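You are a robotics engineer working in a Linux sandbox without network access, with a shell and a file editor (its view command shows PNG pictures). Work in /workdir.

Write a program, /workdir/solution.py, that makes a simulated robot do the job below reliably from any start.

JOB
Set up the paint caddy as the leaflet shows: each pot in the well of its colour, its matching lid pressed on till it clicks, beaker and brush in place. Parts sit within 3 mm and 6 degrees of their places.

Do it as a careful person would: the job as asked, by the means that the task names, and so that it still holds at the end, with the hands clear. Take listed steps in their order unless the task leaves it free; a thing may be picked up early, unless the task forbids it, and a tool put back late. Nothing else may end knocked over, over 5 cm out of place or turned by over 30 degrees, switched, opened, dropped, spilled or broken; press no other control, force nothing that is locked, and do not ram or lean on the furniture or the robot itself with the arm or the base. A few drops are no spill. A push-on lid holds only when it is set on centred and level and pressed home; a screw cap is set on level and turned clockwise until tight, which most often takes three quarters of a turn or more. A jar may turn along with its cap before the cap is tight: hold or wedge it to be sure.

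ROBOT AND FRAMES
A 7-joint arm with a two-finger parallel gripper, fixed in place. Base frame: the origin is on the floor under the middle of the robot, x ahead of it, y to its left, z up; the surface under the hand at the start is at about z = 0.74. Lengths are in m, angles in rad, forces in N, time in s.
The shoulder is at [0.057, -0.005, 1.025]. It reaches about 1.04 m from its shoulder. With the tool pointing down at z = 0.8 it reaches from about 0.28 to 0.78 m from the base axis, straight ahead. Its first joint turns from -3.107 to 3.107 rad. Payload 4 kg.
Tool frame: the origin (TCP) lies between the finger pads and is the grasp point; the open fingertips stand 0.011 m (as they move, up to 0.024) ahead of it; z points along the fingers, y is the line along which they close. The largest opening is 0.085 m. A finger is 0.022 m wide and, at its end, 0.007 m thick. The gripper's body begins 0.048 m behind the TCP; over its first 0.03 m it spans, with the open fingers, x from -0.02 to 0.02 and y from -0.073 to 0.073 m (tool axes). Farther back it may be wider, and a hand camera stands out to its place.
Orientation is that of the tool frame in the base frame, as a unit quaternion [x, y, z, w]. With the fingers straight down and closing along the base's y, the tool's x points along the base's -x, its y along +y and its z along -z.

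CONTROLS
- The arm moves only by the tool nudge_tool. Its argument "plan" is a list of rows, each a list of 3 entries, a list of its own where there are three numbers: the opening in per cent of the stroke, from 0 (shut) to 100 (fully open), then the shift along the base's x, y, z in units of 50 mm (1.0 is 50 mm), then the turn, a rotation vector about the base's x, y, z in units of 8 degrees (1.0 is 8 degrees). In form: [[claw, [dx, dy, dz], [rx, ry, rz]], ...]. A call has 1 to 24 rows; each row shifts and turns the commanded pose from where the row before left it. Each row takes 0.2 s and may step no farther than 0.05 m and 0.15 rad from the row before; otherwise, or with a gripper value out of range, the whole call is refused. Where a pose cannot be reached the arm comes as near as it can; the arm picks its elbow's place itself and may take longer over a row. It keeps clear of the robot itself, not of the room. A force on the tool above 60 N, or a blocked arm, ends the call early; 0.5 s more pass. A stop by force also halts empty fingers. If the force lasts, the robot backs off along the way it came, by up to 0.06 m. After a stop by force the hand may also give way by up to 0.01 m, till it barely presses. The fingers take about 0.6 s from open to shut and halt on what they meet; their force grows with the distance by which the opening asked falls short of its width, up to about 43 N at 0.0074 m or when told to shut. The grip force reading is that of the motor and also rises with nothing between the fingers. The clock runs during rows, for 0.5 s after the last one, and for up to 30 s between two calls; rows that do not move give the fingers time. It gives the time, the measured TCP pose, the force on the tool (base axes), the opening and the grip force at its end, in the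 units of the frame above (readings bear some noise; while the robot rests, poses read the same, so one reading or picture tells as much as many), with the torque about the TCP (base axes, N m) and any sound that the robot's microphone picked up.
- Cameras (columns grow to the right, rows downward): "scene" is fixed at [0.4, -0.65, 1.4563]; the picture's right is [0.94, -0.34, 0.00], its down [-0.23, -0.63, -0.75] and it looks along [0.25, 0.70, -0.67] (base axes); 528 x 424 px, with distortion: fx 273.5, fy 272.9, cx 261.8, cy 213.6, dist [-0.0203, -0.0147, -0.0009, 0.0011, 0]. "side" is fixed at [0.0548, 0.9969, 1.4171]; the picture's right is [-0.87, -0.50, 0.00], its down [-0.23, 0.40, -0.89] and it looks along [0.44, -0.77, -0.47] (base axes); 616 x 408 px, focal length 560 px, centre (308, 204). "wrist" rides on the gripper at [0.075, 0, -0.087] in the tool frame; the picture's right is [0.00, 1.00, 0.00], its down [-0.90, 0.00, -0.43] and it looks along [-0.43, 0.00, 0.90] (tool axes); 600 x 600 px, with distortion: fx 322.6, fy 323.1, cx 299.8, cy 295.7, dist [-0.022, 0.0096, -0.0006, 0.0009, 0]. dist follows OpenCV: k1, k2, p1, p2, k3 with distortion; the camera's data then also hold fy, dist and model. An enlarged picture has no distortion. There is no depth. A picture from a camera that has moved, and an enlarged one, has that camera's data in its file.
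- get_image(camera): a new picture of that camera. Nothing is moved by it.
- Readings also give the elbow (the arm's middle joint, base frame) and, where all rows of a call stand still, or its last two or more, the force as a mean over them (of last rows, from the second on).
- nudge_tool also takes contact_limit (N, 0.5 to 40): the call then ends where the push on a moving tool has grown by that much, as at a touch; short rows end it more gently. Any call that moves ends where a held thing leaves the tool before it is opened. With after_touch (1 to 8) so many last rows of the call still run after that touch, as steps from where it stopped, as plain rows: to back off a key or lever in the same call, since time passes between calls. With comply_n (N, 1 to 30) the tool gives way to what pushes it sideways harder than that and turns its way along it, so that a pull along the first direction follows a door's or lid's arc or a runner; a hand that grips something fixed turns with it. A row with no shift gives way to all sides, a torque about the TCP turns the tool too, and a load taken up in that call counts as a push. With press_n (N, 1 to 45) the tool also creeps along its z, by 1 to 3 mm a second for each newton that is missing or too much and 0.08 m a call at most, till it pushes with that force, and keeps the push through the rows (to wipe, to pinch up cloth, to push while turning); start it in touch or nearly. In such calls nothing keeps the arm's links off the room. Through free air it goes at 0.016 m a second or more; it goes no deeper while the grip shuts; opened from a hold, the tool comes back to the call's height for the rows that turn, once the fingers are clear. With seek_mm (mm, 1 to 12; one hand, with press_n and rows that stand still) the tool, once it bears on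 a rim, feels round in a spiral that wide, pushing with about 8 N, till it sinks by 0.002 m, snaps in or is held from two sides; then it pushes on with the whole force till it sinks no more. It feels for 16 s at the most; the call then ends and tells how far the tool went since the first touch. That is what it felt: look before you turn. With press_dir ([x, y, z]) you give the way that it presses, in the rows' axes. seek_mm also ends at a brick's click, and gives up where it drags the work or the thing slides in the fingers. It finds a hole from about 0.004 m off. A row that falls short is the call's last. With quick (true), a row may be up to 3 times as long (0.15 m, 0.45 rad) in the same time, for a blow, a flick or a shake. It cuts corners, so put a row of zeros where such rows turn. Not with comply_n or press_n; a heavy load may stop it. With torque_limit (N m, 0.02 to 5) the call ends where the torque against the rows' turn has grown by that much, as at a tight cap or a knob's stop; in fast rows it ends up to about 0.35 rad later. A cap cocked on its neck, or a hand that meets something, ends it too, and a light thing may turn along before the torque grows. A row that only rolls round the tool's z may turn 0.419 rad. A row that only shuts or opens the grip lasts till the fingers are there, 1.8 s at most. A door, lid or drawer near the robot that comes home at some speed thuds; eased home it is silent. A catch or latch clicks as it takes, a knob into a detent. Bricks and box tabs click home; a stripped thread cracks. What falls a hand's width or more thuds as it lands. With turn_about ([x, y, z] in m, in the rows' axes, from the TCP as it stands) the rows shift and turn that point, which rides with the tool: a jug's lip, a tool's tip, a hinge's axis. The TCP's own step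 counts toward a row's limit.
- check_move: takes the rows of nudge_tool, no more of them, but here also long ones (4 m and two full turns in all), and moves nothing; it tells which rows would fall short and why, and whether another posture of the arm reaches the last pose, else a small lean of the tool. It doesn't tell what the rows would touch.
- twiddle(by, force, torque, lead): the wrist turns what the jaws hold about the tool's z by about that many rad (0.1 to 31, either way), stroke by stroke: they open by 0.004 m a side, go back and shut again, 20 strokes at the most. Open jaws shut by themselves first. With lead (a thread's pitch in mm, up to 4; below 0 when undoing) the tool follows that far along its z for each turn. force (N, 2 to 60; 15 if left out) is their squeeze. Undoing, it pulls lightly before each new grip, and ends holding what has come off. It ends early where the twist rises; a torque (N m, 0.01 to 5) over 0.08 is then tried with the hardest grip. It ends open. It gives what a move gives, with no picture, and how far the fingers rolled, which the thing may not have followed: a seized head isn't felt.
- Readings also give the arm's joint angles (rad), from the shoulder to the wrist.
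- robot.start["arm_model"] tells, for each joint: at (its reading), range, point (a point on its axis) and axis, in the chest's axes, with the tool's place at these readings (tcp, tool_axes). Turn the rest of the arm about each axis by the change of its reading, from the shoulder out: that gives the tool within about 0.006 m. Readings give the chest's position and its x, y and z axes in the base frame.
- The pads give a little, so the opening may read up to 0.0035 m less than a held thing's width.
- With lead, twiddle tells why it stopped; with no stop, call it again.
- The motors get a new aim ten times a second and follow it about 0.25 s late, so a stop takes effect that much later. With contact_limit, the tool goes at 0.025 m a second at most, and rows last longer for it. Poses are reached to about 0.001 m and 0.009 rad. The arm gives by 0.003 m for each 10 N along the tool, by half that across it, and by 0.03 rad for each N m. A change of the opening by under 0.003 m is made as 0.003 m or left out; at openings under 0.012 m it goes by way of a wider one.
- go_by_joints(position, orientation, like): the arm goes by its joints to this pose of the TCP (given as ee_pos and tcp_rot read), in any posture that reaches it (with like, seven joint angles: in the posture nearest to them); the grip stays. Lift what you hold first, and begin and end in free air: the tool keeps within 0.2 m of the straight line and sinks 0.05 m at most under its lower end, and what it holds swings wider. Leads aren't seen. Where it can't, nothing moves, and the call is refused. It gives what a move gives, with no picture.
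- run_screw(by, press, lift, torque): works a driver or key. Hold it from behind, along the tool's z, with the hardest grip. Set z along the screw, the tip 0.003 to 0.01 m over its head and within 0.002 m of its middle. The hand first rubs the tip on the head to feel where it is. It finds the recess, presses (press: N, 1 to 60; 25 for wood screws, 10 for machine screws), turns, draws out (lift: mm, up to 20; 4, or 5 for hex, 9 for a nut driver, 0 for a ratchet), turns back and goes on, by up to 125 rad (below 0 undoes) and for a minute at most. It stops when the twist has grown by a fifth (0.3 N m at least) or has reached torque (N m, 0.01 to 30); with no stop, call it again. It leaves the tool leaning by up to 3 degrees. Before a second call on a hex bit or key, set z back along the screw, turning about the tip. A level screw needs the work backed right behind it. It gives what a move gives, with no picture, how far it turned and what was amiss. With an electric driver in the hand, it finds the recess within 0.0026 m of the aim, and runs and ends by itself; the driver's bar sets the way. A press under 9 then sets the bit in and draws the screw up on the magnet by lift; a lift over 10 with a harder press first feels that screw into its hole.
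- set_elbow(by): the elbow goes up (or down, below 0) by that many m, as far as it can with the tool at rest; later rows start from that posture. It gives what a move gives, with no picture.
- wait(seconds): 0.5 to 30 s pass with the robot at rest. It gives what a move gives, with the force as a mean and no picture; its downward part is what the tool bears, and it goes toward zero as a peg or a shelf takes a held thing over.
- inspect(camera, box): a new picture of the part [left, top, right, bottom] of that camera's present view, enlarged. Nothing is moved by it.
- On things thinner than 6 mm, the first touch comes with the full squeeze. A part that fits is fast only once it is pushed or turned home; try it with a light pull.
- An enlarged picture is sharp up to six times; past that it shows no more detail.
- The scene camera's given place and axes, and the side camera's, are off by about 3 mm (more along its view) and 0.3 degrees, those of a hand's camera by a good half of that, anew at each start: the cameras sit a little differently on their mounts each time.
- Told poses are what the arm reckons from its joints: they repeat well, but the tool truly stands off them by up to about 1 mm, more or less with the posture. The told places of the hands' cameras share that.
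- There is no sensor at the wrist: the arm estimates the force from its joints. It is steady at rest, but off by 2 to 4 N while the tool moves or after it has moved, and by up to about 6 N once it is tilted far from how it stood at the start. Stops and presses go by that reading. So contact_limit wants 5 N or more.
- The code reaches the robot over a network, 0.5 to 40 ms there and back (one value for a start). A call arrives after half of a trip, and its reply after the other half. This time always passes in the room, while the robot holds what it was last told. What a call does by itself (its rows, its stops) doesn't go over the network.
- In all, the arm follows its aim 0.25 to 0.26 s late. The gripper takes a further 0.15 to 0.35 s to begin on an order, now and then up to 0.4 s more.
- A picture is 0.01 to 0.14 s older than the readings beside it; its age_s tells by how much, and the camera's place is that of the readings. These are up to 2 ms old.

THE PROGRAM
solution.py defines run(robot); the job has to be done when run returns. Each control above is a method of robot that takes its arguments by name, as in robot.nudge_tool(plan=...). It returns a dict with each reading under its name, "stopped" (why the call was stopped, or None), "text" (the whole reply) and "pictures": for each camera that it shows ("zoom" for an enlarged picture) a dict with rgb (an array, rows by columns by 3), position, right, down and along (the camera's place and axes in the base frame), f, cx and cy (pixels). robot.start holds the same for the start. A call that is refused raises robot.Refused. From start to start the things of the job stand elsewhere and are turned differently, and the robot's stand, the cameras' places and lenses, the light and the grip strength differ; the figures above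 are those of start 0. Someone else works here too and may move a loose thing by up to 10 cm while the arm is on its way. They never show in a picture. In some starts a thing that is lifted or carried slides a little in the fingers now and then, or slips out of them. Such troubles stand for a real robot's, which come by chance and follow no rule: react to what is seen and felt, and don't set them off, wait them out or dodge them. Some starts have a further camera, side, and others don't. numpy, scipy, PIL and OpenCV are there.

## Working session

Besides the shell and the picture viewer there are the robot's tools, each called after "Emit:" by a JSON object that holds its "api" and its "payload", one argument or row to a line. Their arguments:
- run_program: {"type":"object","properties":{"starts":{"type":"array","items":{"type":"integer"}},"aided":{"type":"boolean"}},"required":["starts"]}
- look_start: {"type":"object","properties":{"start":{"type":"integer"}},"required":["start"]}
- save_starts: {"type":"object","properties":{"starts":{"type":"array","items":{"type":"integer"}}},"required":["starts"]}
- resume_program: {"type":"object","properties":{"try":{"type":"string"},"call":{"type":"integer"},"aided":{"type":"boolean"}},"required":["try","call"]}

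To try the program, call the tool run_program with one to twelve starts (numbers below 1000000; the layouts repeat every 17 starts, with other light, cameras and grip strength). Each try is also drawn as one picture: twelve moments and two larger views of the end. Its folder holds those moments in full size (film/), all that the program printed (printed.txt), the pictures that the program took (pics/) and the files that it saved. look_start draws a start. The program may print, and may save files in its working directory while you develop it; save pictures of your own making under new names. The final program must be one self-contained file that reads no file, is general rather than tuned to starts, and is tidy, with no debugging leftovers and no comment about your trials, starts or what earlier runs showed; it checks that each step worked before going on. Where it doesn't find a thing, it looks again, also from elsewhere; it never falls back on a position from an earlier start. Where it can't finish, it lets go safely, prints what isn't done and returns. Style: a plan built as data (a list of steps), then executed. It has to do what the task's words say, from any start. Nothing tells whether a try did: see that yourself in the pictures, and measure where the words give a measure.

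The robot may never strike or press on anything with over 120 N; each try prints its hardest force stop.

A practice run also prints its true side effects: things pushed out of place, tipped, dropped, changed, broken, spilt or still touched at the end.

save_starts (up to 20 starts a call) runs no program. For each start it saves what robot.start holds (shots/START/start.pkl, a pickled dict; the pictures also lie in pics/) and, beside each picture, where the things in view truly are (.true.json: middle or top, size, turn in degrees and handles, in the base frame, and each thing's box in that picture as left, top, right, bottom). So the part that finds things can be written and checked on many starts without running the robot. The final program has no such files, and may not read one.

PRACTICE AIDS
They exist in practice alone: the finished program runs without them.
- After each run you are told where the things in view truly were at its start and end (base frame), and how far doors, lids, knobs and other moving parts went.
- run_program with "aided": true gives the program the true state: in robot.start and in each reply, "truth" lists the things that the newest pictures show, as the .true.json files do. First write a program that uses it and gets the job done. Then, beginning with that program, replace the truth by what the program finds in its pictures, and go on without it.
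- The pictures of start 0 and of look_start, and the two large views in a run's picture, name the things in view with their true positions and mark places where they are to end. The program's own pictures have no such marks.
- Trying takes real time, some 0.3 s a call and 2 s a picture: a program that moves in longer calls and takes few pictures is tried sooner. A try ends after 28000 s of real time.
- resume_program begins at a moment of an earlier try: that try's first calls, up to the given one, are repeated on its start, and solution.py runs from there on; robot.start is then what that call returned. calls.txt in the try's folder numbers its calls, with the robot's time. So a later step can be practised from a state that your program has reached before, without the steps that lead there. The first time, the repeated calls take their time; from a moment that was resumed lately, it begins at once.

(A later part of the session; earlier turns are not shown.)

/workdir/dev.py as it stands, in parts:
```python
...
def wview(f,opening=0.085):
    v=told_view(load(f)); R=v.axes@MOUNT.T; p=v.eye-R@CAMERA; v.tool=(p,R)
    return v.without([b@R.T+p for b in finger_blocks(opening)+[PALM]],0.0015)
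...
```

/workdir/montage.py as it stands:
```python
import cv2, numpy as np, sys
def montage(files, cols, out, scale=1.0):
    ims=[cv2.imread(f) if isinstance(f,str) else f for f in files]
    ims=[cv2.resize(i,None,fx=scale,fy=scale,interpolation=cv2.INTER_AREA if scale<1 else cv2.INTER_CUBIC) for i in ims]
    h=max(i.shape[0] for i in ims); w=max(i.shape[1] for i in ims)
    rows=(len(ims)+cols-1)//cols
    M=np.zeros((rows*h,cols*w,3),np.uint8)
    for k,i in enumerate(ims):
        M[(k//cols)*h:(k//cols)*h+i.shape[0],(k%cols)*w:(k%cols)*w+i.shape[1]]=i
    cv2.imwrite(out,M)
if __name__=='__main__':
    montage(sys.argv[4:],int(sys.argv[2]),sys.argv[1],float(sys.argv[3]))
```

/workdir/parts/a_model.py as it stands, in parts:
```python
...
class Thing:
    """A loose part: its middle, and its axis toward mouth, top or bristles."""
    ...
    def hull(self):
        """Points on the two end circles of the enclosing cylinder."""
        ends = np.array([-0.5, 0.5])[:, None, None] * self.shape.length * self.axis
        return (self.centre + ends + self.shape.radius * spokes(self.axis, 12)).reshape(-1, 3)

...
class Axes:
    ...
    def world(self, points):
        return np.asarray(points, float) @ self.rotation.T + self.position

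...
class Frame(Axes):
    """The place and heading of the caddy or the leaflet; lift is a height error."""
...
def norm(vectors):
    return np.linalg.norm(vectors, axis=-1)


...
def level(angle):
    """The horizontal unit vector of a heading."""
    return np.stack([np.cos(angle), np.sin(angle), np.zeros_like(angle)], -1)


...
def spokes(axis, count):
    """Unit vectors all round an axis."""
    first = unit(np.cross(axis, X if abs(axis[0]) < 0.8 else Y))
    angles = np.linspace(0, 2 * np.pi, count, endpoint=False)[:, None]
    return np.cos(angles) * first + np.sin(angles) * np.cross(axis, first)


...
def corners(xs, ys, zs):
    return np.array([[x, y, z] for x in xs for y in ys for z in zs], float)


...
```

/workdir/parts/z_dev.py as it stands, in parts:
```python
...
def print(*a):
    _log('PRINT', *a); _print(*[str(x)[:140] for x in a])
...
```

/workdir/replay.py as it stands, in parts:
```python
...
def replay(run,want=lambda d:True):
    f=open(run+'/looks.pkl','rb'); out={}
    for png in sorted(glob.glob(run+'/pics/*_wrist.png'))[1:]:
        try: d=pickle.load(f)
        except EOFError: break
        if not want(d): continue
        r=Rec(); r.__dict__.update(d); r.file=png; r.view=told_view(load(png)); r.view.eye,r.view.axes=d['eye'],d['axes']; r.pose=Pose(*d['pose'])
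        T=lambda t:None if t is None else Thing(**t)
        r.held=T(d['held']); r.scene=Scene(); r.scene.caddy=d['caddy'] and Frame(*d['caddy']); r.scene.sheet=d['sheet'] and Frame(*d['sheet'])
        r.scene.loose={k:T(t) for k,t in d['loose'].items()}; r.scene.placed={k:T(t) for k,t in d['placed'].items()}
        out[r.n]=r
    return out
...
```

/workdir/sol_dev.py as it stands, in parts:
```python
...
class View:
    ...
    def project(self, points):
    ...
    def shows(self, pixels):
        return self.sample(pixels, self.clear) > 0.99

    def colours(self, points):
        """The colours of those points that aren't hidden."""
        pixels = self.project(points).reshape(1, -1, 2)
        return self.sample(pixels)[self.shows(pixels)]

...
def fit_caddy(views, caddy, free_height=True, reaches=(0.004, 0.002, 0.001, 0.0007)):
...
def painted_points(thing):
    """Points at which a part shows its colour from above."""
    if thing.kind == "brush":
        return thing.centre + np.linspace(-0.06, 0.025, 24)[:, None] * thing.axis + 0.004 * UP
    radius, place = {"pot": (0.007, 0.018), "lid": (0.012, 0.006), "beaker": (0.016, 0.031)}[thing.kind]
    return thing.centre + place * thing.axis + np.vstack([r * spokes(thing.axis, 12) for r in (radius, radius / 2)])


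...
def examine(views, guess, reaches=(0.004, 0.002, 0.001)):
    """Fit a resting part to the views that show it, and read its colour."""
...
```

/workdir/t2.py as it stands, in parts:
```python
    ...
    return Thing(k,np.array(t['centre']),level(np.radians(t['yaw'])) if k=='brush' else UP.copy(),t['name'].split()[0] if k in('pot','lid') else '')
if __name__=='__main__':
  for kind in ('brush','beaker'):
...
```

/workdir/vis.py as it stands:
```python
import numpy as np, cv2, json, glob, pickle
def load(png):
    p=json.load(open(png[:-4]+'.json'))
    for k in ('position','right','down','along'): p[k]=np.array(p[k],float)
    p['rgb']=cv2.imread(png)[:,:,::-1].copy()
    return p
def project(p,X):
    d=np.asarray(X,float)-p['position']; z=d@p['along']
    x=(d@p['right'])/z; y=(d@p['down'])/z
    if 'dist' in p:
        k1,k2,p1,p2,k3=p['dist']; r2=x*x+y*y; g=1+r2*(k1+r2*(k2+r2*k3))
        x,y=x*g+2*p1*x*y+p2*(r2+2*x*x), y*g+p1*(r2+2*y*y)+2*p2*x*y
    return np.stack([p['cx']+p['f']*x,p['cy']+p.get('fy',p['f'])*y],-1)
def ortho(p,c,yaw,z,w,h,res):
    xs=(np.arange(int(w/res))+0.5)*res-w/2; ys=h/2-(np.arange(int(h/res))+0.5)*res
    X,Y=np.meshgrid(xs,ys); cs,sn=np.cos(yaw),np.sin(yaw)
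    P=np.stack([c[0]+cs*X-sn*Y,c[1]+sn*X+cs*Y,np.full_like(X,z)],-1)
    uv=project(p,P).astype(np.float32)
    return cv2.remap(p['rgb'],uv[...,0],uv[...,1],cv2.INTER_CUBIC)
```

Emit:
{"api": "resume_program", "payload": {
  "try": "010_start5",
  "call": 162,
  "aided": true
}}

```text
start 5: the program ran to its end; ended at 220 s after 11 calls; force stops 0; side effects: none; picture: runs/011_start5/film.png
truly, at the start (base frame, m): paint caddy middle [0.505, 0.12, 0.764], turned 3.0 degrees; turmeric paint pot middle [0.558, 0.52, 0.763], turned -31.0 degrees; paprika paint pot middle [0.738, 0.236, 0.763], turned 157.0 degrees; cinnamon paint pot middle [0.63, 0.311, 0.763], turned 135.0 degrees; spinach paint pot middle [0.557, 0.341, 0.763], turned 45.0 degrees; beetroot paint pot middle [0.598, 0.409, 0.763], turned 59.0 degrees; charcoal paint pot middle [0.397, 0.26, 0.763], turned -76.0 degrees; water beaker middle [0.659, -0.394, 0.771], turned 107.0 degrees; chubby paintbrush middle [0.471, 0.345, 0.747], turned -102.0 degrees; turmeric pot lid middle [0.448, -0.378, 0.747], turned -73.0 degrees; paprika pot lid middle [0.496, -0.019, 0.747], turned -106.0 degrees; cinnamon pot lid middle [0.675, -0.193, 0.747], turned -57.0 degrees; spinach pot lid middle [0.708, -0.066, 0.747], turned -144.0 degrees; beetroot pot lid middle [0.492, -0.171, 0.747], turned -129.0 degrees; charcoal pot lid middle [0.599, -0.055, 0.747], turned -105.0 degrees
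truly, at the end (base frame, m): paint caddy middle [0.505, 0.12, 0.764], turned 3.0 degrees; turmeric paint pot middle [0.404, 0.164, 0.777], turned -52.0 degrees; paprika paint pot middle [0.467, 0.168, 0.777], turned 157.0 degrees; cinnamon paint pot middle [0.532, 0.171, 0.777], turned 127.0 degrees; spinach paint pot middle [0.407, 0.099, 0.777], turned 56.0 degrees; beetroot paint pot middle [0.471, 0.101, 0.777], turned 66.0 degrees; charcoal paint pot middle [0.535, 0.105, 0.777], turned -71.0 degrees; water beaker middle [0.659, -0.394, 0.771], turned 107.0 degrees; chubby paintbrush middle [0.471, 0.345, 0.747], turned -102.0 degrees; turmeric pot lid middle [0.404, 0.164, 0.8], turned 13.0 degrees; paprika pot lid middle [0.496, -0.019, 0.747], turned -106.0 degrees; cinnamon pot lid middle [0.675, -0.193, 0.747], turned -57.0 degrees; spinach pot lid middle [0.708, -0.066, 0.747], turned -144.0 degrees; beetroot pot lid middle [0.492, -0.171, 0.747], turned -129.0 degrees; charcoal pot lid middle [0.599, -0.055, 0.747], turned -105.0 degrees
time: 214.5
ee_pos: [0.4019, 0.163, 0.8305]
tcp_rot: [0.995, 0.096, 0.0, 0.0]
contact_force: [2.0, -1.6, 0.6]
moment: [0.48, 0.09, -0.01]
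gripper_width: 0.0
gripper_force: 17.7
joint angles: [0.161, 0.527, -0.386, 2.026, 0.319, 0.646, -0.564]
elbow: [0.2682, 0.0281, 1.39]
joints allow a turn about the tool's z of: [4.014, -4.538]
chest position: [0.0, -0.0, 1.0248]
chest axes: [[1.0, 0.0, 0.0], [0.0, 1.0, 0.0], [0.0, 0.0, 1.0]]
heard: snap
stopped in row 9: the force on the tool changed by as much as was asked; the commanded pose now lies on the row's line, as far along as the tool got
start {'name': 'turmeric paint pot', 'centre': [0.403, 0.164, 0.777], 'yaw': -52.0, 'tilt': 0, 'foot_top_z': [0.754, 0.8]}
start {'name': 'turmeric pot lid', 'centre': [0.403, 0.164, 0.8], 'yaw': 13.0, 'tilt': 0, 'foot_top_z': [0.793, 0.806]}
0 [402.  163.  830.4] [1.5, -2.1, 4.5] None
1 [402.1 163.1 830.4] [0.7, -2.6, 9.0] None
1 {'name': 'turmeric paint pot', 'centre': [0.403, 0.164, 0.777], 'yaw': -52.0, 'tilt': 0, 'foot_top_z': [0.754, 0.8]}
1 {'name': 'turmeric pot lid', 'centre': [0.403, 0.164, 0.8], 'yaw': 13.0, 'tilt': 0, 'foot_top_z': [0.793, 0.806]}
2 [402.2 163.2 830.3] [-0.1, -3.0, 13.7] None
3 [402.4 163.3 830.3] [-1.1, -3.5, 18.4] None
3 {'name': 'turmeric paint pot', 'centre': [0.404, 0.164, 0.777], 'yaw': -52.0, 'tilt': 0, 'foot_top_z': [0.754, 0.8]}
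3 {'name': 'turmeric pot lid', 'centre': [0.403, 0.164, 0.8], 'yaw': 13.0, 'tilt': 0, 'foot_top_z': [0.793, 0.806]}
4 [402.4 163.4 830. ] [-2.1, -4.1, 23.2] None
5 [402.5 163.4 830. ] [-2.0, -3.5, 27.3] None
end {'name': 'turmeric paint pot', 'centre': [0.404, 0.164, 0.777], 'yaw': -52.0, 'tilt': 0, 'foot_top_z': [0.754, 0.8]}
end {'name': 'turmeric pot lid', 'centre': [0.404, 0.164, 0.8], 'yaw': 13.0, 'tilt': 0, 'foot_top_z': [0.793, 0.806]}
```

```bash
cd /workdir && cat > solution.py <<'EOF'
import numpy as np
def run(robot):
    def truth(tag):
        r=robot.get_image(camera='scene')
        for t in r.get('truth') or []:
            if 'turmeric' in t['name']: print(tag, {k:v for k,v in t.items() if k not in ('box','size')})
    def mv(c,dz,n=1,**k):
        r=robot.nudge_tool(plan=[[c,[0,0,dz/n/0.05],[0,0,0]]]*n,**k)
        print(np.round(1000*np.array(r['ee_pos']),1),r['contact_force'],r['gripper_width'],r.get('heard'))
    mv(0,0.02); mv(62,0); mv(62,-0.032,6); mv(0,0); truth('grip'); mv(0,0.010,4); truth('lift'); mv(0,-0.010,6); mv(0,-0.003);mv(0,-0.003);mv(0,-0.003); truth('down'); mv(62,0); mv(62,0.05,2); truth('end')
EOF
```

```text
(no output)
```

Emit:
{"api": "resume_program", "payload": {
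  "try": "010_start5",
  "call": 162,
  "aided": true
}}

```text
start 5: the program ran to its end; ended at 228 s after 15 calls; force stops 0; side effects: none; picture: runs/012_start5/film.png
truly, at the start (base frame, m): paint caddy middle [0.505, 0.12, 0.764], turned 3.0 degrees; turmeric paint pot middle [0.558, 0.52, 0.763], turned -31.0 degrees; paprika paint pot middle [0.738, 0.236, 0.763], turned 157.0 degrees; cinnamon paint pot middle [0.63, 0.311, 0.763], turned 135.0 degrees; spinach paint pot middle [0.557, 0.341, 0.763], turned 45.0 degrees; beetroot paint pot middle [0.598, 0.409, 0.763], turned 59.0 degrees; charcoal paint pot middle [0.397, 0.26, 0.763], turned -76.0 degrees; water beaker middle [0.659, -0.394, 0.771], turned 107.0 degrees; chubby paintbrush middle [0.471, 0.345, 0.747], turned -102.0 degrees; turmeric pot lid middle [0.448, -0.378, 0.747], turned -73.0 degrees; paprika pot lid middle [0.496, -0.019, 0.747], turned -106.0 degrees; cinnamon pot lid middle [0.675, -0.193, 0.747], turned -57.0 degrees; spinach pot lid middle [0.708, -0.066, 0.747], turned -144.0 degrees; beetroot pot lid middle [0.492, -0.171, 0.747], turned -129.0 degrees; charcoal pot lid middle [0.599, -0.055, 0.747], turned -105.0 degrees
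truly, at the end (base frame, m): paint caddy middle [0.505, 0.12, 0.764], turned 3.0 degrees; turmeric paint pot middle [0.404, 0.163, 0.777], turned -52.0 degrees; paprika paint pot middle [0.467, 0.168, 0.777], turned 157.0 degrees; cinnamon paint pot middle [0.532, 0.171, 0.777], turned 127.0 degrees; spinach paint pot middle [0.407, 0.099, 0.777], turned 56.0 degrees; beetroot paint pot middle [0.471, 0.101, 0.777], turned 66.0 degrees; charcoal paint pot middle [0.535, 0.105, 0.777], turned -71.0 degrees; water beaker middle [0.659, -0.394, 0.771], turned 107.0 degrees; chubby paintbrush middle [0.471, 0.345, 0.747], turned -102.0 degrees; turmeric pot lid middle [0.403, 0.163, 0.8], turned 13.0 degrees; paprika pot lid middle [0.496, -0.019, 0.747], turned -106.0 degrees; cinnamon pot lid middle [0.675, -0.193, 0.747], turned -57.0 degrees; spinach pot lid middle [0.708, -0.066, 0.747], turned -144.0 degrees; beetroot pot lid middle [0.492, -0.171, 0.747], turned -129.0 degrees; charcoal pot lid middle [0.599, -0.055, 0.747], turned -105.0 degrees
[402.6 163.1 850.8] [3.1, -0.4, 1.1] 0.0 None
[402.3 163.1 850.4] [2.5, -1.0, 0.9] 0.0528 None
[401.9 162.7 818.3] [3.0, 0.4, -0.2] 0.0528 None
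[401.9 162.8 818.6] [3.1, 0.5, -0.5] 0.04 None
grip {'name': 'turmeric paint pot', 'centre': [0.403, 0.163, 0.777], 'yaw': -52.0, 'tilt': 0, 'foot_top_z': [0.754, 0.8]}
grip {'name': 'turmeric pot lid', 'centre': [0.403, 0.163, 0.8], 'yaw': 13.0, 'tilt': 0, 'foot_top_z': [0.793, 0.806]}
[401.6 163.2 828.3] [4.2, 0.7, 0.9] 0.04 None
lift {'name': 'turmeric paint pot', 'centre': [0.403, 0.164, 0.787], 'yaw': -52.0, 'tilt': 0, 'foot_top_z': [0.764, 0.81]}
lift {'name': 'turmeric pot lid', 'centre': [0.403, 0.164, 0.81], 'yaw': 13.0, 'tilt': 0, 'foot_top_z': [0.803, 0.816]}
[402.  162.9 818.5] [1.4, -0.4, 2.6] 0.04 None
[402.1 163.  818.4] [-0.2, -1.0, 9.6] 0.04 None
[402.3 163.1 818.4] [-1.5, -1.6, 16.3] 0.04 None
[402.9 163.1 816.9] [-1.1, -1.8, 19.5] 0.04 None
down {'name': 'turmeric paint pot', 'centre': [0.404, 0.163, 0.777], 'yaw': -52.0, 'tilt': 0, 'foot_top_z': [0.754, 0.8]}
down {'name': 'turmeric pot lid', 'centre': [0.404, 0.163, 0.8], 'yaw': 13.0, 'tilt': 0, 'foot_top_z': [0.793, 0.806]}
[402.8 163.  817.1] [2.6, 0.6, 1.7] 0.0533 None
[401.5 163.1 859.5] [3.6, -1.5, 2.1] 0.0533 None
end {'name': 'turmeric paint pot', 'centre': [0.404, 0.163, 0.777], 'yaw': -52.0, 'tilt': 0, 'foot_top_z': [0.754, 0.8]}
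end {'name': 'turmeric pot lid', 'centre': [0.403, 0.163, 0.8], 'yaw': 13.0, 'tilt': 0, 'foot_top_z': [0.793, 0.806]}
```

```bash
cd /workdir && grep -A16 ' survey ' runs/010_start13/log.txt | cut -c1-150; grep -E 'STEP .*lid|sight|check .* lid|PRINT' runs/010_start13/log.txt | awk 'NR>12' | head -40 | cut -c1-130
```

```text
[ 20   39.4] survey [ 0.1  0.5 -0.1 -2.1 -0.4 -0.1] sheet Frame(x=np.float64(0.8750000000000011), y=np.float64(-0.010000000000023324), yaw=np.float64(
   beaker c [728.5 118.7 771. ] ax [ 0.   0.  57.3] sc 0.59 merit 0.58
   turmeric pot c [620.8 212.9 763. ] ax [ 0.   0.  57.3] sc 0.60 merit 0.47
   paprika pot c [335.7 202.3 763. ] ax [ 0.   0.  57.3] sc 0.53 merit 0.52
   cinnamon pot c [502.5 382.7 763. ] ax [ 0.   0.  57.3] sc 0.62 merit 0.51
   spinach pot c [420.6 110.4 763. ] ax [ 0.   0.  57.3] sc 0.74 merit 0.56
   turmeric lid c [ 701.6 -326.9  746.8] ax [ 0.   0.  57.3] sc 0.54 merit 0.52
   paprika lid c [ 525.3 -190.6  746.8] ax [ 0.   0.  57.3] sc 0.58 merit 0.53
   cinnamon lid c [705.7 -59.1 746.8] ax [ 0.   0.  57.3] sc 0.61 merit 0.54
[ 20   39.4] === STEP turmeric pot
[ 20   39.4] best_grip [620.8 212.9 783.8] tw 0 pi 0.0 ro 0.0 reach 117 strain 0.0
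[ 21   48.0]   nudge 11  p [621.1 213.7 868.6] F [-1.2 -0.8 -0.5] w 52.5 g 0 q [ 0.2  0.9 -0.4  1.1  0.3  1.2 -0.2]  
[ 22   48.0] sight turmeric pot c [620.  211.6 763. ] ax [ 0.   0.  57.3] sc 0.82 merit 0.65
[ 23   49.4]   nudge 2  p [619.3 211.3 822.7] F [-1.6 -1.3  0.4] w 52.2 g 0 q [ 0.2  0.9 -0.4  1.2  0.3  1.1 -0.2]  
[ 24   49.4] sight turmeric pot c [619.9 211.8 763. ] ax [ 0.   0.  57.3] sc 0.86 merit 0.69
[ 24   49.4] grip [619.9 211.8 783.8] tw 0 pi 0.0 ro 0.0 reach 118
[ 25   51.9]   nudge 8 G p [620.1 211.4 783.5] F [-0.6 -2.5  1.2] w 52.2 g 0 q [ 0.2  1.  -0.4  1.2  0.4  1.  -0.2]  
[166  230.4] === STEP turmeric lid
[168  234.3] sight turmeric lid c [ 701.6 -327.2  746.8] ax [ 0.   0.  57.3] sc 0.83 merit 0.82
[170  236.9] sight turmeric lid c [ 701.7 -327.1  746.8] ax [ 0.   0.  57.3] sc 0.87 merit 0.69
[172  238.6] sight turmeric lid c [ 701.7 -327.3  746.8] ax [ 0.   0.  57.3] sc 0.83 merit 0.66
[193  261.1] check True turmeric lid (array([ 0.2, -0.9,  0. ]), 0.63)
[204  273.7] === STEP paprika lid
[206  277.6] sight paprika lid c [ 525.1 -191.5  746.8] ax [ 0.   0.  57.3] sc 0.86 merit 0.84
[208  278.9] sight paprika lid c [ 525.1 -191.8  746.8] ax [ 0.   0.  57.3] sc 0.87 merit 0.87
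[227  299.1] check True paprika lid (array([-0.9,  0.4,  0. ]), 0.8)
[227  299.1] === STEP cinnamon lid
[229  302.7] sight cinnamon lid c [704.6 -59.4 746.8] ax [ 0.   0.  57.3] sc 0.68 merit 0.48
[231  304.1] sight cinnamon lid c [704.2 -59.3 746.8] ax [ 0.   0.  57.3] sc 0.71 merit 0.49
[254  326.1] check False cinnamon lid 
[254  326.1] PRINT Setback: the cinnamon lid isn't seen in its place
[256  328.3] sight None
[260  335.9] sight cinnamon lid c [ 733.4 -155.4  746.8] ax [ 0.   0.  57.3] sc 0.78 merit 0.71
[262  337.5] sight cinnamon lid c [ 733.4 -155.5  746.8] ax [ 0.   0.  57.3] sc 0.72 merit 0.64
[273  351.9] PRINT Setback: the cinnamon lid caught on an edge
[281  358.7] PRINT Setback: the cinnamon lid caught on an edge
[289  365.2] PRINT Setback: the cinnamon lid caught on an edge
[297  372.1] PRINT Setback: the cinnamon lid caught on an edge
[301  381.8] === STEP spinach lid
[303  384.9] sight None
[312  403.1] sight None
[321  421.6] sight None
[325  426.5] sight None
[334  444.8] sight None
[334  444.8] PRINT Setback: the spinach lid isn't where it was seen
[338  449.6] sight None
[342  454.2] sight None
[346  459.3] sight None
[355  478.0] sight None
[364  496.6] sight None
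[364  496.6] PRINT Setback: the spinach lid isn't where it was seen
[368  501.6] sight None
[372  506.7] sight None
[381  525.2] sight None
[390  543.7] sight None
[399  561.5] sight None
[399  561.5] PRINT Setback: the spinach lid isn't where it was seen
```

View /workdir/runs/010_start13/film.png

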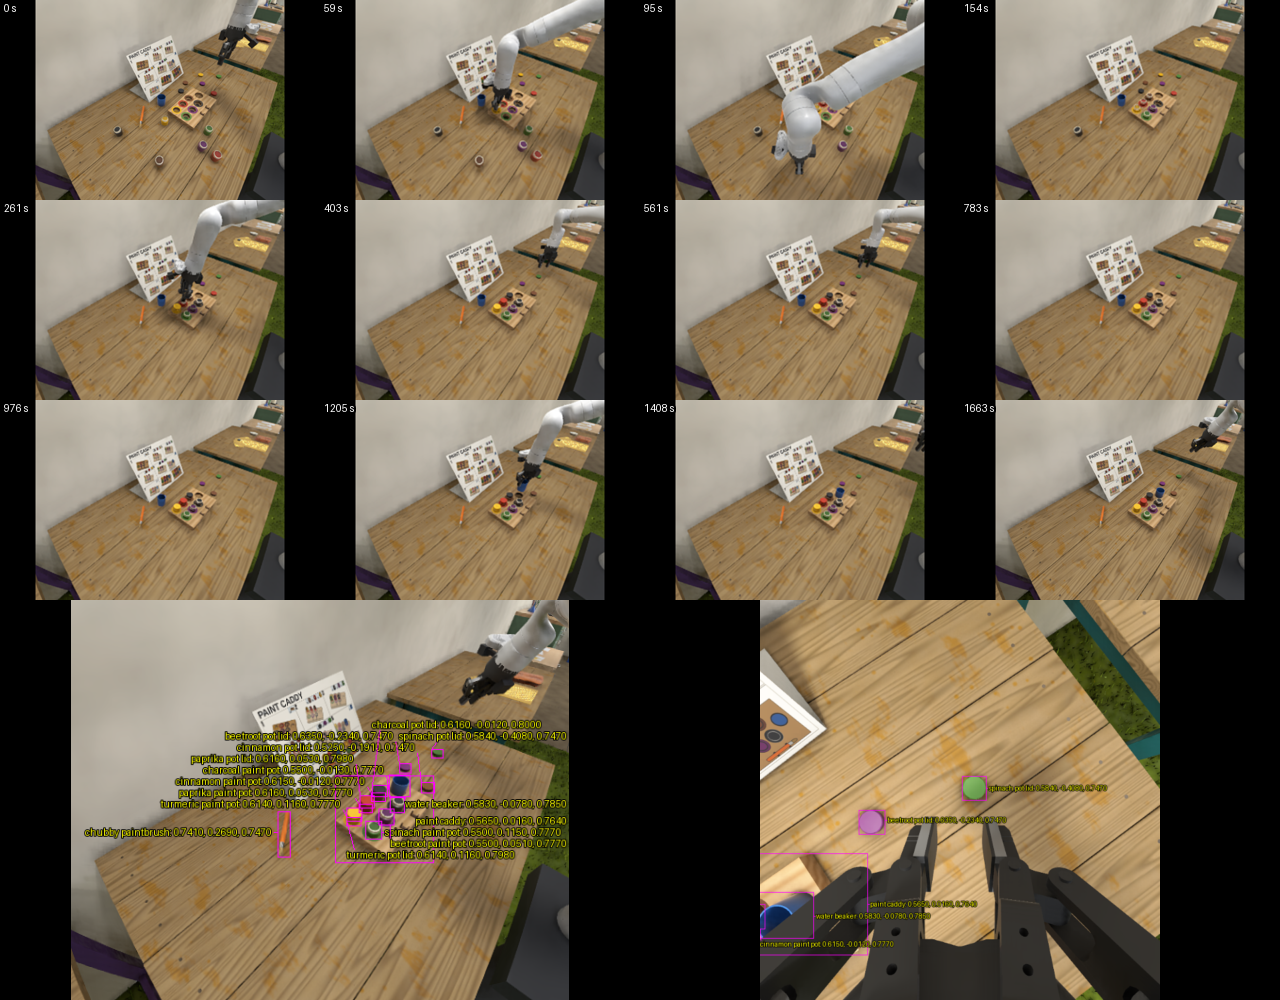

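```bash
cd /workdir && python3 - <<'EOF'
from replay import *
R=replay('runs/010_start13',lambda d:d['n']<=20 or d['n'] in (229,231,303,260))
print(list(R))
ims=[R[k].view.picture['rgb'][:,:,::-1] for k in list(R)[1:5]+[18,229,231,303,260] if k in R]
montage(ims,3,'v/a.png',0.7)
EOF
```

```text
[3, 5, 7, 9, 11, 13, 16, 18, 20, 229, 231, 260, 303]
```

View /workdir/v/a.png

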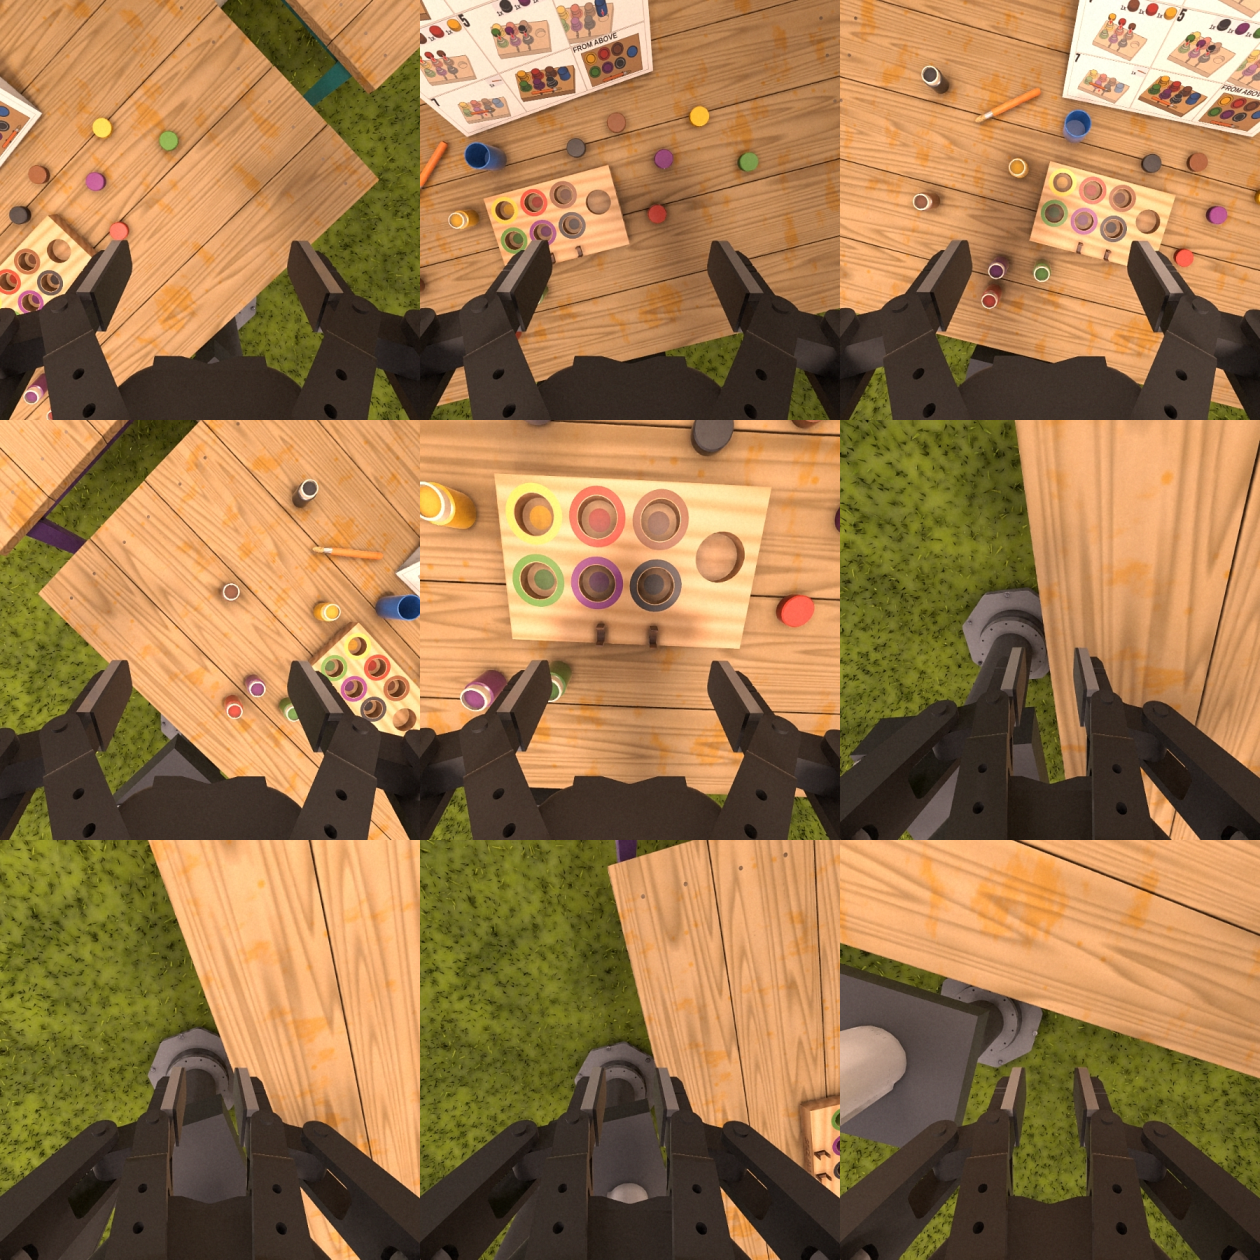

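```bash
cd /workdir && ls runs/010_start13/pics | grep -c png; ls runs/010_start13/pics | grep png | sed -n '1,4p;98,104p'; grep -c get_image runs/010_start13/calls.txt; ls runs/010_start16/pics | grep -c png;  grep -c get_image runs/010_start16/calls.txt; df -h . | tail -1; du -sh runs shots; ls shots/3 shots/3/pics; cat shots/3/pics/*wrist.true.json | head -c 900
```

```text
480
000_scene.png
000_side.png
000_wrist.png
004_wrist.png
113_wrist.png
1140_wrist.png
1142_wrist.png
1144_wrist.png
1146_wrist.png
1149_wrist.png
1151_wrist.png
477
118
115
/dev/vda        252G  2.7G   79G   4% /
1.3G	runs
63M	shots
shots/3:
pics
start.pkl

shots/3/pics:
000_scene.json
000_scene.png
000_scene.true.json
000_side.json
000_side.png
000_side.true.json
000_wrist.json
000_wrist.png
000_wrist.true.json
{"time_s": 0.0, "things": [{"name": "paint caddy", "centre": [0.495, 0.053, 0.764], "size": [0.27, 0.17, 0.048], "yaw": -168.0, "tilt": 0, "foot_top_z": [0.74, 0.788], "box": [-5, 119, 191, 363]}, {"name": "turmeric paint pot", "centre": [0.738, 0.435, 0.763], "size": [0.038, 0.038, 0.046], "yaw": 58.0, "tilt": 0, "foot_top_z": [0.74, 0.786], "box": [361, 390, 390, 429]}, {"name": "paprika paint pot", "centre": [0.695, 0.234, 0.763], "size": [0.038, 0.038, 0.046], "yaw": 10.0, "tilt": 0, "foot_top_z": [0.74, 0.786], "box": [228, 369, 257, 407]}, {"name": "cinnamon paint pot", "centre": [0.639, 0.438, 0.763], "size": [0.038, 0.038, 0.046], "yaw": -106.0, "tilt": 0, "foot_top_z": [0.74, 0.786], "box": [368, 338, 401, 376]}, {"name": "spinach paint pot", "centre": [0.491, 0.213, 0.763], "size": [0.038, 0.038, 0.046], "yaw": 27.0, "tilt": 0, "foot_top_z": [0.74, 0.786], "box": [193, 236, 232
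```

Emit:
{"api": "save_starts", "payload": {
  "starts": [100,101,102,103,104,105,106,107,108,109,110,111,112,113,114,115,116,117,118,119]
}}

```text
shots/100: start.pkl, pics/000_scene.true.json, pics/000_wrist.true.json, pics/000_side.true.json
shots/101: start.pkl, pics/000_scene.true.json, pics/000_wrist.true.json, pics/000_side.true.json
shots/102: start.pkl, pics/000_scene.true.json, pics/000_wrist.true.json, pics/000_side.true.json
shots/103: start.pkl, pics/000_scene.true.json, pics/000_wrist.true.json, pics/000_side.true.json
shots/104: start.pkl, pics/000_scene.true.json, pics/000_wrist.true.json, pics/000_side.true.json
shots/105: start.pkl, pics/000_scene.true.json, pics/000_wrist.true.json, pics/000_side.true.json
shots/106: start.pkl, pics/000_scene.true.json, pics/000_wrist.true.json, pics/000_side.true.json
shots/107: start.pkl, pics/000_scene.true.json, pics/000_wrist.true.json, pics/000_side.true.json
shots/108: start.pkl, pics/000_scene.true.json, pics/000_wrist.true.json, pics/000_side.true.json
shots/109: start.pkl, pics/000_scene.true.json, pics/000_wrist.true.json, pics/000_side.true.json
shots/110: start.pkl, pics/000_scene.true.json, pics/000_wrist.true.json, pics/000_side.true.json
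shots/111: start.pkl, pics/000_scene.true.json, pics/000_wrist.true.json, pics/000_side.true.json
shots/112: start.pkl, pics/000_scene.true.json, pics/000_wrist.true.json, pics/000_side.true.json
shots/113: start.pkl, pics/000_scene.true.json, pics/000_wrist.true.json, pics/000_side.true.json
shots/114: start.pkl, pics/000_scene.true.json, pics/000_wrist.true.json, pics/000_side.true.json
shots/115: start.pkl, pics/000_scene.true.json, pics/000_wrist.true.json, pics/000_side.true.json
shots/116: start.pkl, pics/000_scene.true.json, pics/000_wrist.true.json, pics/000_side.true.json
shots/117: start.pkl, pics/000_scene.true.json, pics/000_wrist.true.json, pics/000_side.true.json
shots/118: start.pkl, pics/000_scene.true.json, pics/000_wrist.true.json, pics/000_side.true.json
shots/119: start.pkl, pics/000_scene.true.json, pics/000_wrist.true.json, pics/000_side.true.json
```

Emit:
{"api": "save_starts", "payload": {
  "starts": [120,121,122,123,124,125,126,127,128,129,130,131,132,133,134,135,136,137,138,139]
}}

```text
shots/120: start.pkl, pics/000_scene.true.json, pics/000_wrist.true.json, pics/000_side.true.json
shots/121: start.pkl, pics/000_scene.true.json, pics/000_wrist.true.json, pics/000_side.true.json
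shots/122: start.pkl, pics/000_scene.true.json, pics/000_wrist.true.json, pics/000_side.true.json
shots/123: start.pkl, pics/000_scene.true.json, pics/000_wrist.true.json, pics/000_side.true.json
shots/124: start.pkl, pics/000_scene.true.json, pics/000_wrist.true.json, pics/000_side.true.json
shots/125: start.pkl, pics/000_scene.true.json, pics/000_wrist.true.json, pics/000_side.true.json
shots/126: start.pkl, pics/000_scene.true.json, pics/000_wrist.true.json, pics/000_side.true.json
shots/127: start.pkl, pics/000_scene.true.json, pics/000_wrist.true.json, pics/000_side.true.json
shots/128: start.pkl, pics/000_scene.true.json, pics/000_wrist.true.json, pics/000_side.true.json
shots/129: start.pkl, pics/000_scene.true.json, pics/000_wrist.true.json, pics/000_side.true.json
shots/130: start.pkl, pics/000_scene.true.json, pics/000_wrist.true.json, pics/000_side.true.json
shots/131: start.pkl, pics/000_scene.true.json, pics/000_wrist.true.json, pics/000_side.true.json
shots/132: start.pkl, pics/000_scene.true.json, pics/000_wrist.true.json, pics/000_side.true.json
shots/133: start.pkl, pics/000_scene.true.json, pics/000_wrist.true.json, pics/000_side.true.json
shots/134: start.pkl, pics/000_scene.true.json, pics/000_wrist.true.json, pics/000_side.true.json
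shots/135: start.pkl, pics/000_scene.true.json, pics/000_wrist.true.json, pics/000_side.true.json
shots/136: start.pkl, pics/000_scene.true.json, pics/000_wrist.true.json, pics/000_side.true.json
shots/137: start.pkl, pics/000_scene.true.json, pics/000_wrist.true.json, pics/000_side.true.json
shots/138: start.pkl, pics/000_scene.true.json, pics/000_wrist.true.json, pics/000_side.true.json
shots/139: start.pkl, pics/000_scene.true.json, pics/000_wrist.true.json, pics/000_side.true.json
```

Emit:
{"api": "save_starts", "payload": {
  "starts": [140,141,142,143,144,145,146,147,148,149,150,151,152,153,154,155,156,157,158,159]
}}

```text
shots/140: start.pkl, pics/000_scene.true.json, pics/000_wrist.true.json, pics/000_side.true.json
shots/141: start.pkl, pics/000_scene.true.json, pics/000_wrist.true.json, pics/000_side.true.json
shots/142: start.pkl, pics/000_scene.true.json, pics/000_wrist.true.json, pics/000_side.true.json
shots/143: start.pkl, pics/000_scene.true.json, pics/000_wrist.true.json, pics/000_side.true.json
shots/144: start.pkl, pics/000_scene.true.json, pics/000_wrist.true.json, pics/000_side.true.json
shots/145: start.pkl, pics/000_scene.true.json, pics/000_wrist.true.json, pics/000_side.true.json
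shots/146: start.pkl, pics/000_scene.true.json, pics/000_wrist.true.json, pics/000_side.true.json
shots/147: start.pkl, pics/000_scene.true.json, pics/000_wrist.true.json, pics/000_side.true.json
shots/148: start.pkl, pics/000_scene.true.json, pics/000_wrist.true.json, pics/000_side.true.json
shots/149: start.pkl, pics/000_scene.true.json, pics/000_wrist.true.json, pics/000_side.true.json
shots/150: start.pkl, pics/000_scene.true.json, pics/000_wrist.true.json, pics/000_side.true.json
shots/151: start.pkl, pics/000_scene.true.json, pics/000_wrist.true.json, pics/000_side.true.json
shots/152: start.pkl, pics/000_scene.true.json, pics/000_wrist.true.json, pics/000_side.true.json
shots/153: start.pkl, pics/000_scene.true.json, pics/000_wrist.true.json, pics/000_side.true.json
shots/154: start.pkl, pics/000_scene.true.json, pics/000_wrist.true.json, pics/000_side.true.json
shots/155: start.pkl, pics/000_scene.true.json, pics/000_wrist.true.json, pics/000_side.true.json
shots/156: start.pkl, pics/000_scene.true.json, pics/000_wrist.true.json, pics/000_side.true.json
shots/157: start.pkl, pics/000_scene.true.json, pics/000_wrist.true.json, pics/000_side.true.json
shots/158: start.pkl, pics/000_scene.true.json, pics/000_wrist.true.json, pics/000_side.true.json
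shots/159: start.pkl, pics/000_scene.true.json, pics/000_wrist.true.json, pics/000_side.true.json
```

```bash
cd /workdir && python3 - <<'EOF'
s=open('replay.py').read()
s=s.replace("""for png in sorted(glob.glob(run+'/pics/*_wrist.png'))[1:]:""","""for png in sorted(glob.glob(run+'/pics/*_wrist.png'),key=lambda f:int(os.path.basename(f).split('_')[0]))[1:]:""")
open('replay.py','w').write(s)
from montage import montage
import glob
fs=[f'shots/{k}/pics/000_wrist.png' for k in list(range(17))+list(range(100,160))]
montage(fs,11,'v/a.png',0.21)
EOF
```

```text
(no output)
```

View /workdir/v/a.png

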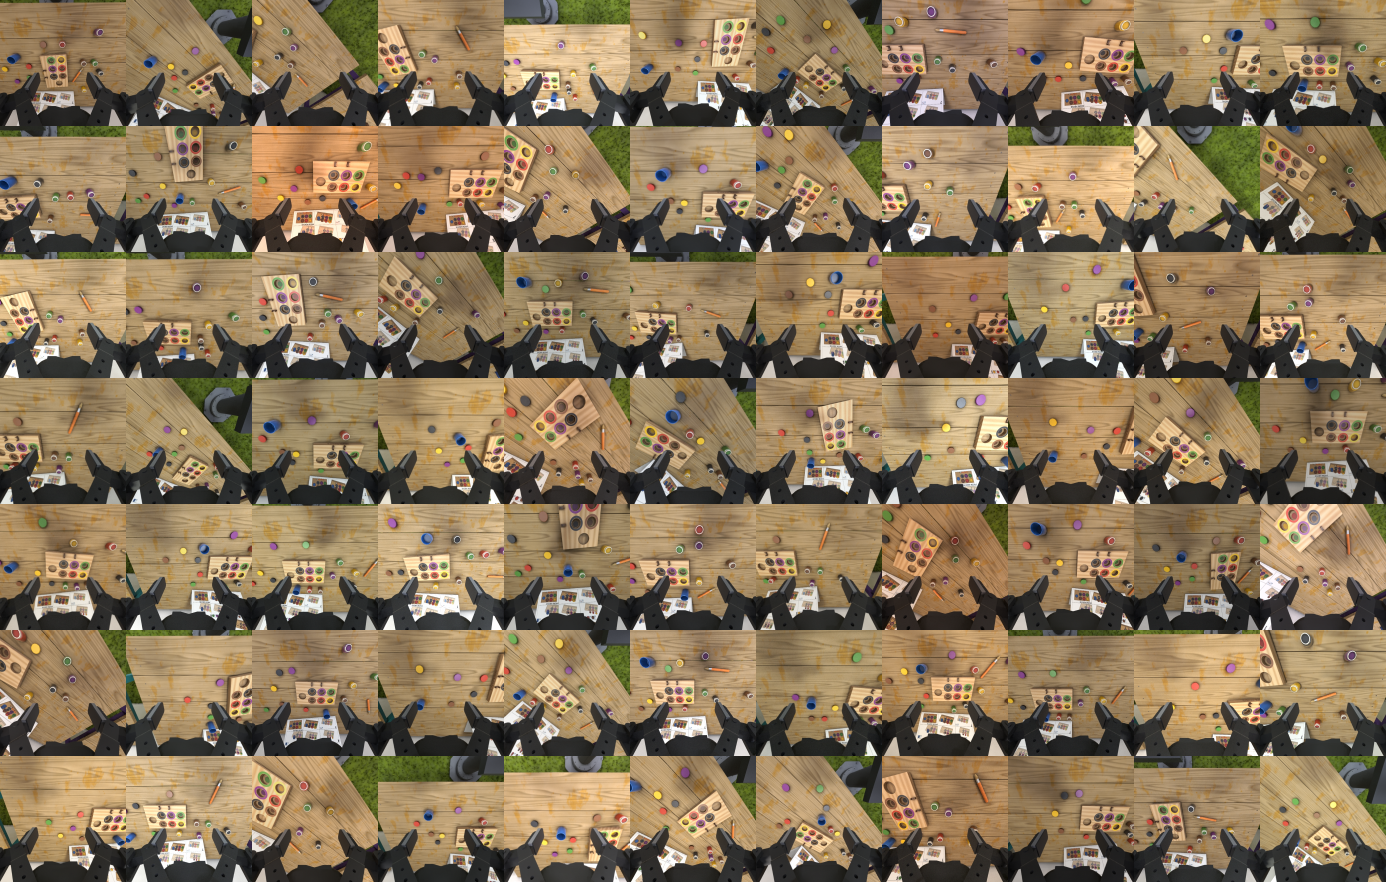

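```bash
cd /workdir && cat > c1.py <<'EOF'
from replay import *
import pickle
NAMES={'water beaker':('beaker',''),'chubby paintbrush':('brush','')}
for p in PAINTS: NAMES[f'{p} paint pot']=('pot',p); NAMES[f'{p} pot lid']=('lid',p)
def things_of(tr):
    out=[];cad=None
    for t in tr:
        if t['name']=='paint caddy': cad=Frame(t['centre'][0],t['centre'][1],np.radians(t['yaw']))
        elif t['name'] in NAMES:
            k,p=NAMES[t['name']]; out.append(Thing(k,np.array(t['centre'],float),level(np.radians(t['yaw'])) if k=='brush' else UP.copy(),p))
    return cad,out
def table_colour(v,centre,r=0.3):
    g=np.stack(np.meshgrid(np.arange(-r,r,0.012),np.arange(-r,r,0.012),[0]),-1).reshape(-1,3)+[centre[0],centre[1],TABLE]
    g=g[(norm(g[:,:2])>0.35)&(norm(g[:,:2])<0.8)]
    return v.colours(g)
if __name__=='__main__':
    D=[]
    for k in list(range(17))+list(range(100,160)):
        f=f'shots/{k}/pics/000_wrist.png'; v=wview(f); cad,ths=things_of(json.load(open(f.replace('.png','.true.json')))['things'])
        ax=v.axes[:,2]; hit=v.eye+ax*(TABLE-v.eye[2])/ax[2]
        tc=table_colour(v,hit); rec=dict(start=k,table=np.median(tc,0),hand=np.median(v.image[540:595,220:380].reshape(-1,3),0),things=[],wood=None)
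        if cad is not None:
            c=fit_caddy([v],cad)
            if c.score>0.4:
                w=v.colours(c.world(corners(np.arange(-.12,.12,.01),(-.06,.08),(CADDY_TOP,))))
                if len(w)>10: rec['wood']=np.median(w,0)
                for well,p in zip(WELLS,PAINTS):
                    cs=v.colours(c.world([*well,CADDY_TOP])+0.0245*spokes(UP,24))
                    if len(cs)>12: rec['things'].append(('ring',p,np.median(cs,0),c.score))
        for t in ths:
            if v.shows(v.project(t.hull())[None]).mean()<0.9: continue
            s=examine([v],t)
            if s.score>0.3 and norm(s.centre-t.centre)<0.008:
                rec['things'].append((t.kind,t.paint or t.kind,np.median(v.colours(painted_points(s)),0),s.score))
        D.append(rec)
    pickle.dump(D,open('col_shots.pkl','wb'))
    for r in D[:17]: print(r['start'],r['table'].round(),r['hand'].round(),r['wood'] if r['wood'] is None else r['wood'].round(),len(r['things']))
    print(sum(len(r['things']) for r in D))
EOF
python3 c1.py
```

```text
0 [145. 117.  82.] [35. 34. 33.] [193. 155. 113.] 17
1 [158. 133.  95.] [44. 45. 44.] [212. 174. 128.] 12
2 [163. 134.  96.] [40. 38. 38.] None 7
3 [171. 140. 101.] [38. 38. 36.] [239. 191. 143.] 13
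4 [224. 191. 145.] [52. 55. 56.] [254. 244. 188.] 11
5 [179. 149. 109.] [34. 34. 32.] [241. 214. 167.] 14
6 [145. 123.  86.] [37. 38. 37.] [200. 164. 121.] 14
7 [156. 125. 100.] [41. 40. 44.] [216. 172. 142.] 13
8 [166. 129.  92.] [43. 40. 39.] [234. 181. 135.] 13
9 [179. 151. 109.] [41. 41. 40.] [234. 208. 160.] 7
10 [157. 132.  92.] [30. 30. 29.] [214. 178. 131.] 12
11 [170. 143. 106.] [43. 45. 44.] [209. 171. 125.] 6
12 [163. 139. 101.] [43. 45. 44.] [195. 164. 128.] 18
13 [203. 143.  90.] [54. 43. 36.] [254. 197. 135.] 13
14 [174. 130.  87.] [44. 38. 34.] [246. 186. 134.] 12
15 [179. 147. 105.] [42. 39. 37.] [251. 211. 161.] 11
16 [174. 150. 115.] [44. 45. 47.] [230. 195. 153.] 9
879
```

```bash
cd /workdir && cat > c2.py <<'EOF'
from dev import *
import pickle, matplotlib; matplotlib.use('Agg'); import matplotlib.pyplot as plt
D=pickle.load(open('col_shots.pkl','rb'))
lin=lambda c:(np.asarray(c)/255.)**2.2
T0=np.exp(np.mean([np.log(lin(r['table'])) for r in D],0)); H0=np.exp(np.mean([np.log(lin(r['hand'])) for r in D],0)); print(255*T0**(1/2.2),255*H0**(1/2.2))
col=dict(turmeric='gold',paprika='red',cinnamon='saddlebrown',spinach='green',beetroot='purple',charcoal='k',beaker='b',brush='orange')
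def chroma(l): c=l[0]-(l[1]+l[2])/2+0.866j*(l[1]-l[2]); return c/np.sqrt(abs(c))
fig,ax=plt.subplots(2,2,figsize=(14,12))
def nb(w): return w/np.exp(np.log(w).mean())
for a,(name,f) in zip(ax.flat,[('raw',lambda r:1),('table cast',lambda r:nb(lin(r['table'])/T0)),('table full',lambda r:lin(r['table'])/T0),('hand cast',lambda r:nb(lin(r['hand'])/H0))]):
    for r in D:
        for kind,p,c,s in r['things']:
            t=chroma(lin(c)/f(r)); a.plot(t.real,t.imag,{'ring':'+','pot':'.','lid':'x'}.get(kind,'.'),color=col[p],ms=4)
        t=chroma(lin(r['table'])/f(r)); a.plot(t.real,t.imag,'.',color='c',ms=3)
    a.set_title(name); a.axis('equal'); a.grid()
plt.tight_layout(); plt.savefig('v/a.png',dpi=85)
EOF
python3 c2.py
```

```text
Traceback (most recent call last):
  File "/workdir/c2.py", line 2, in <module>
    import pickle, matplotlib; matplotlib.use('Agg'); import matplotlib.pyplot as plt
    ^^^^^^^^^^^^^^^^^^^^^^^^^
ModuleNotFoundError: No module named 'matplotlib'
```

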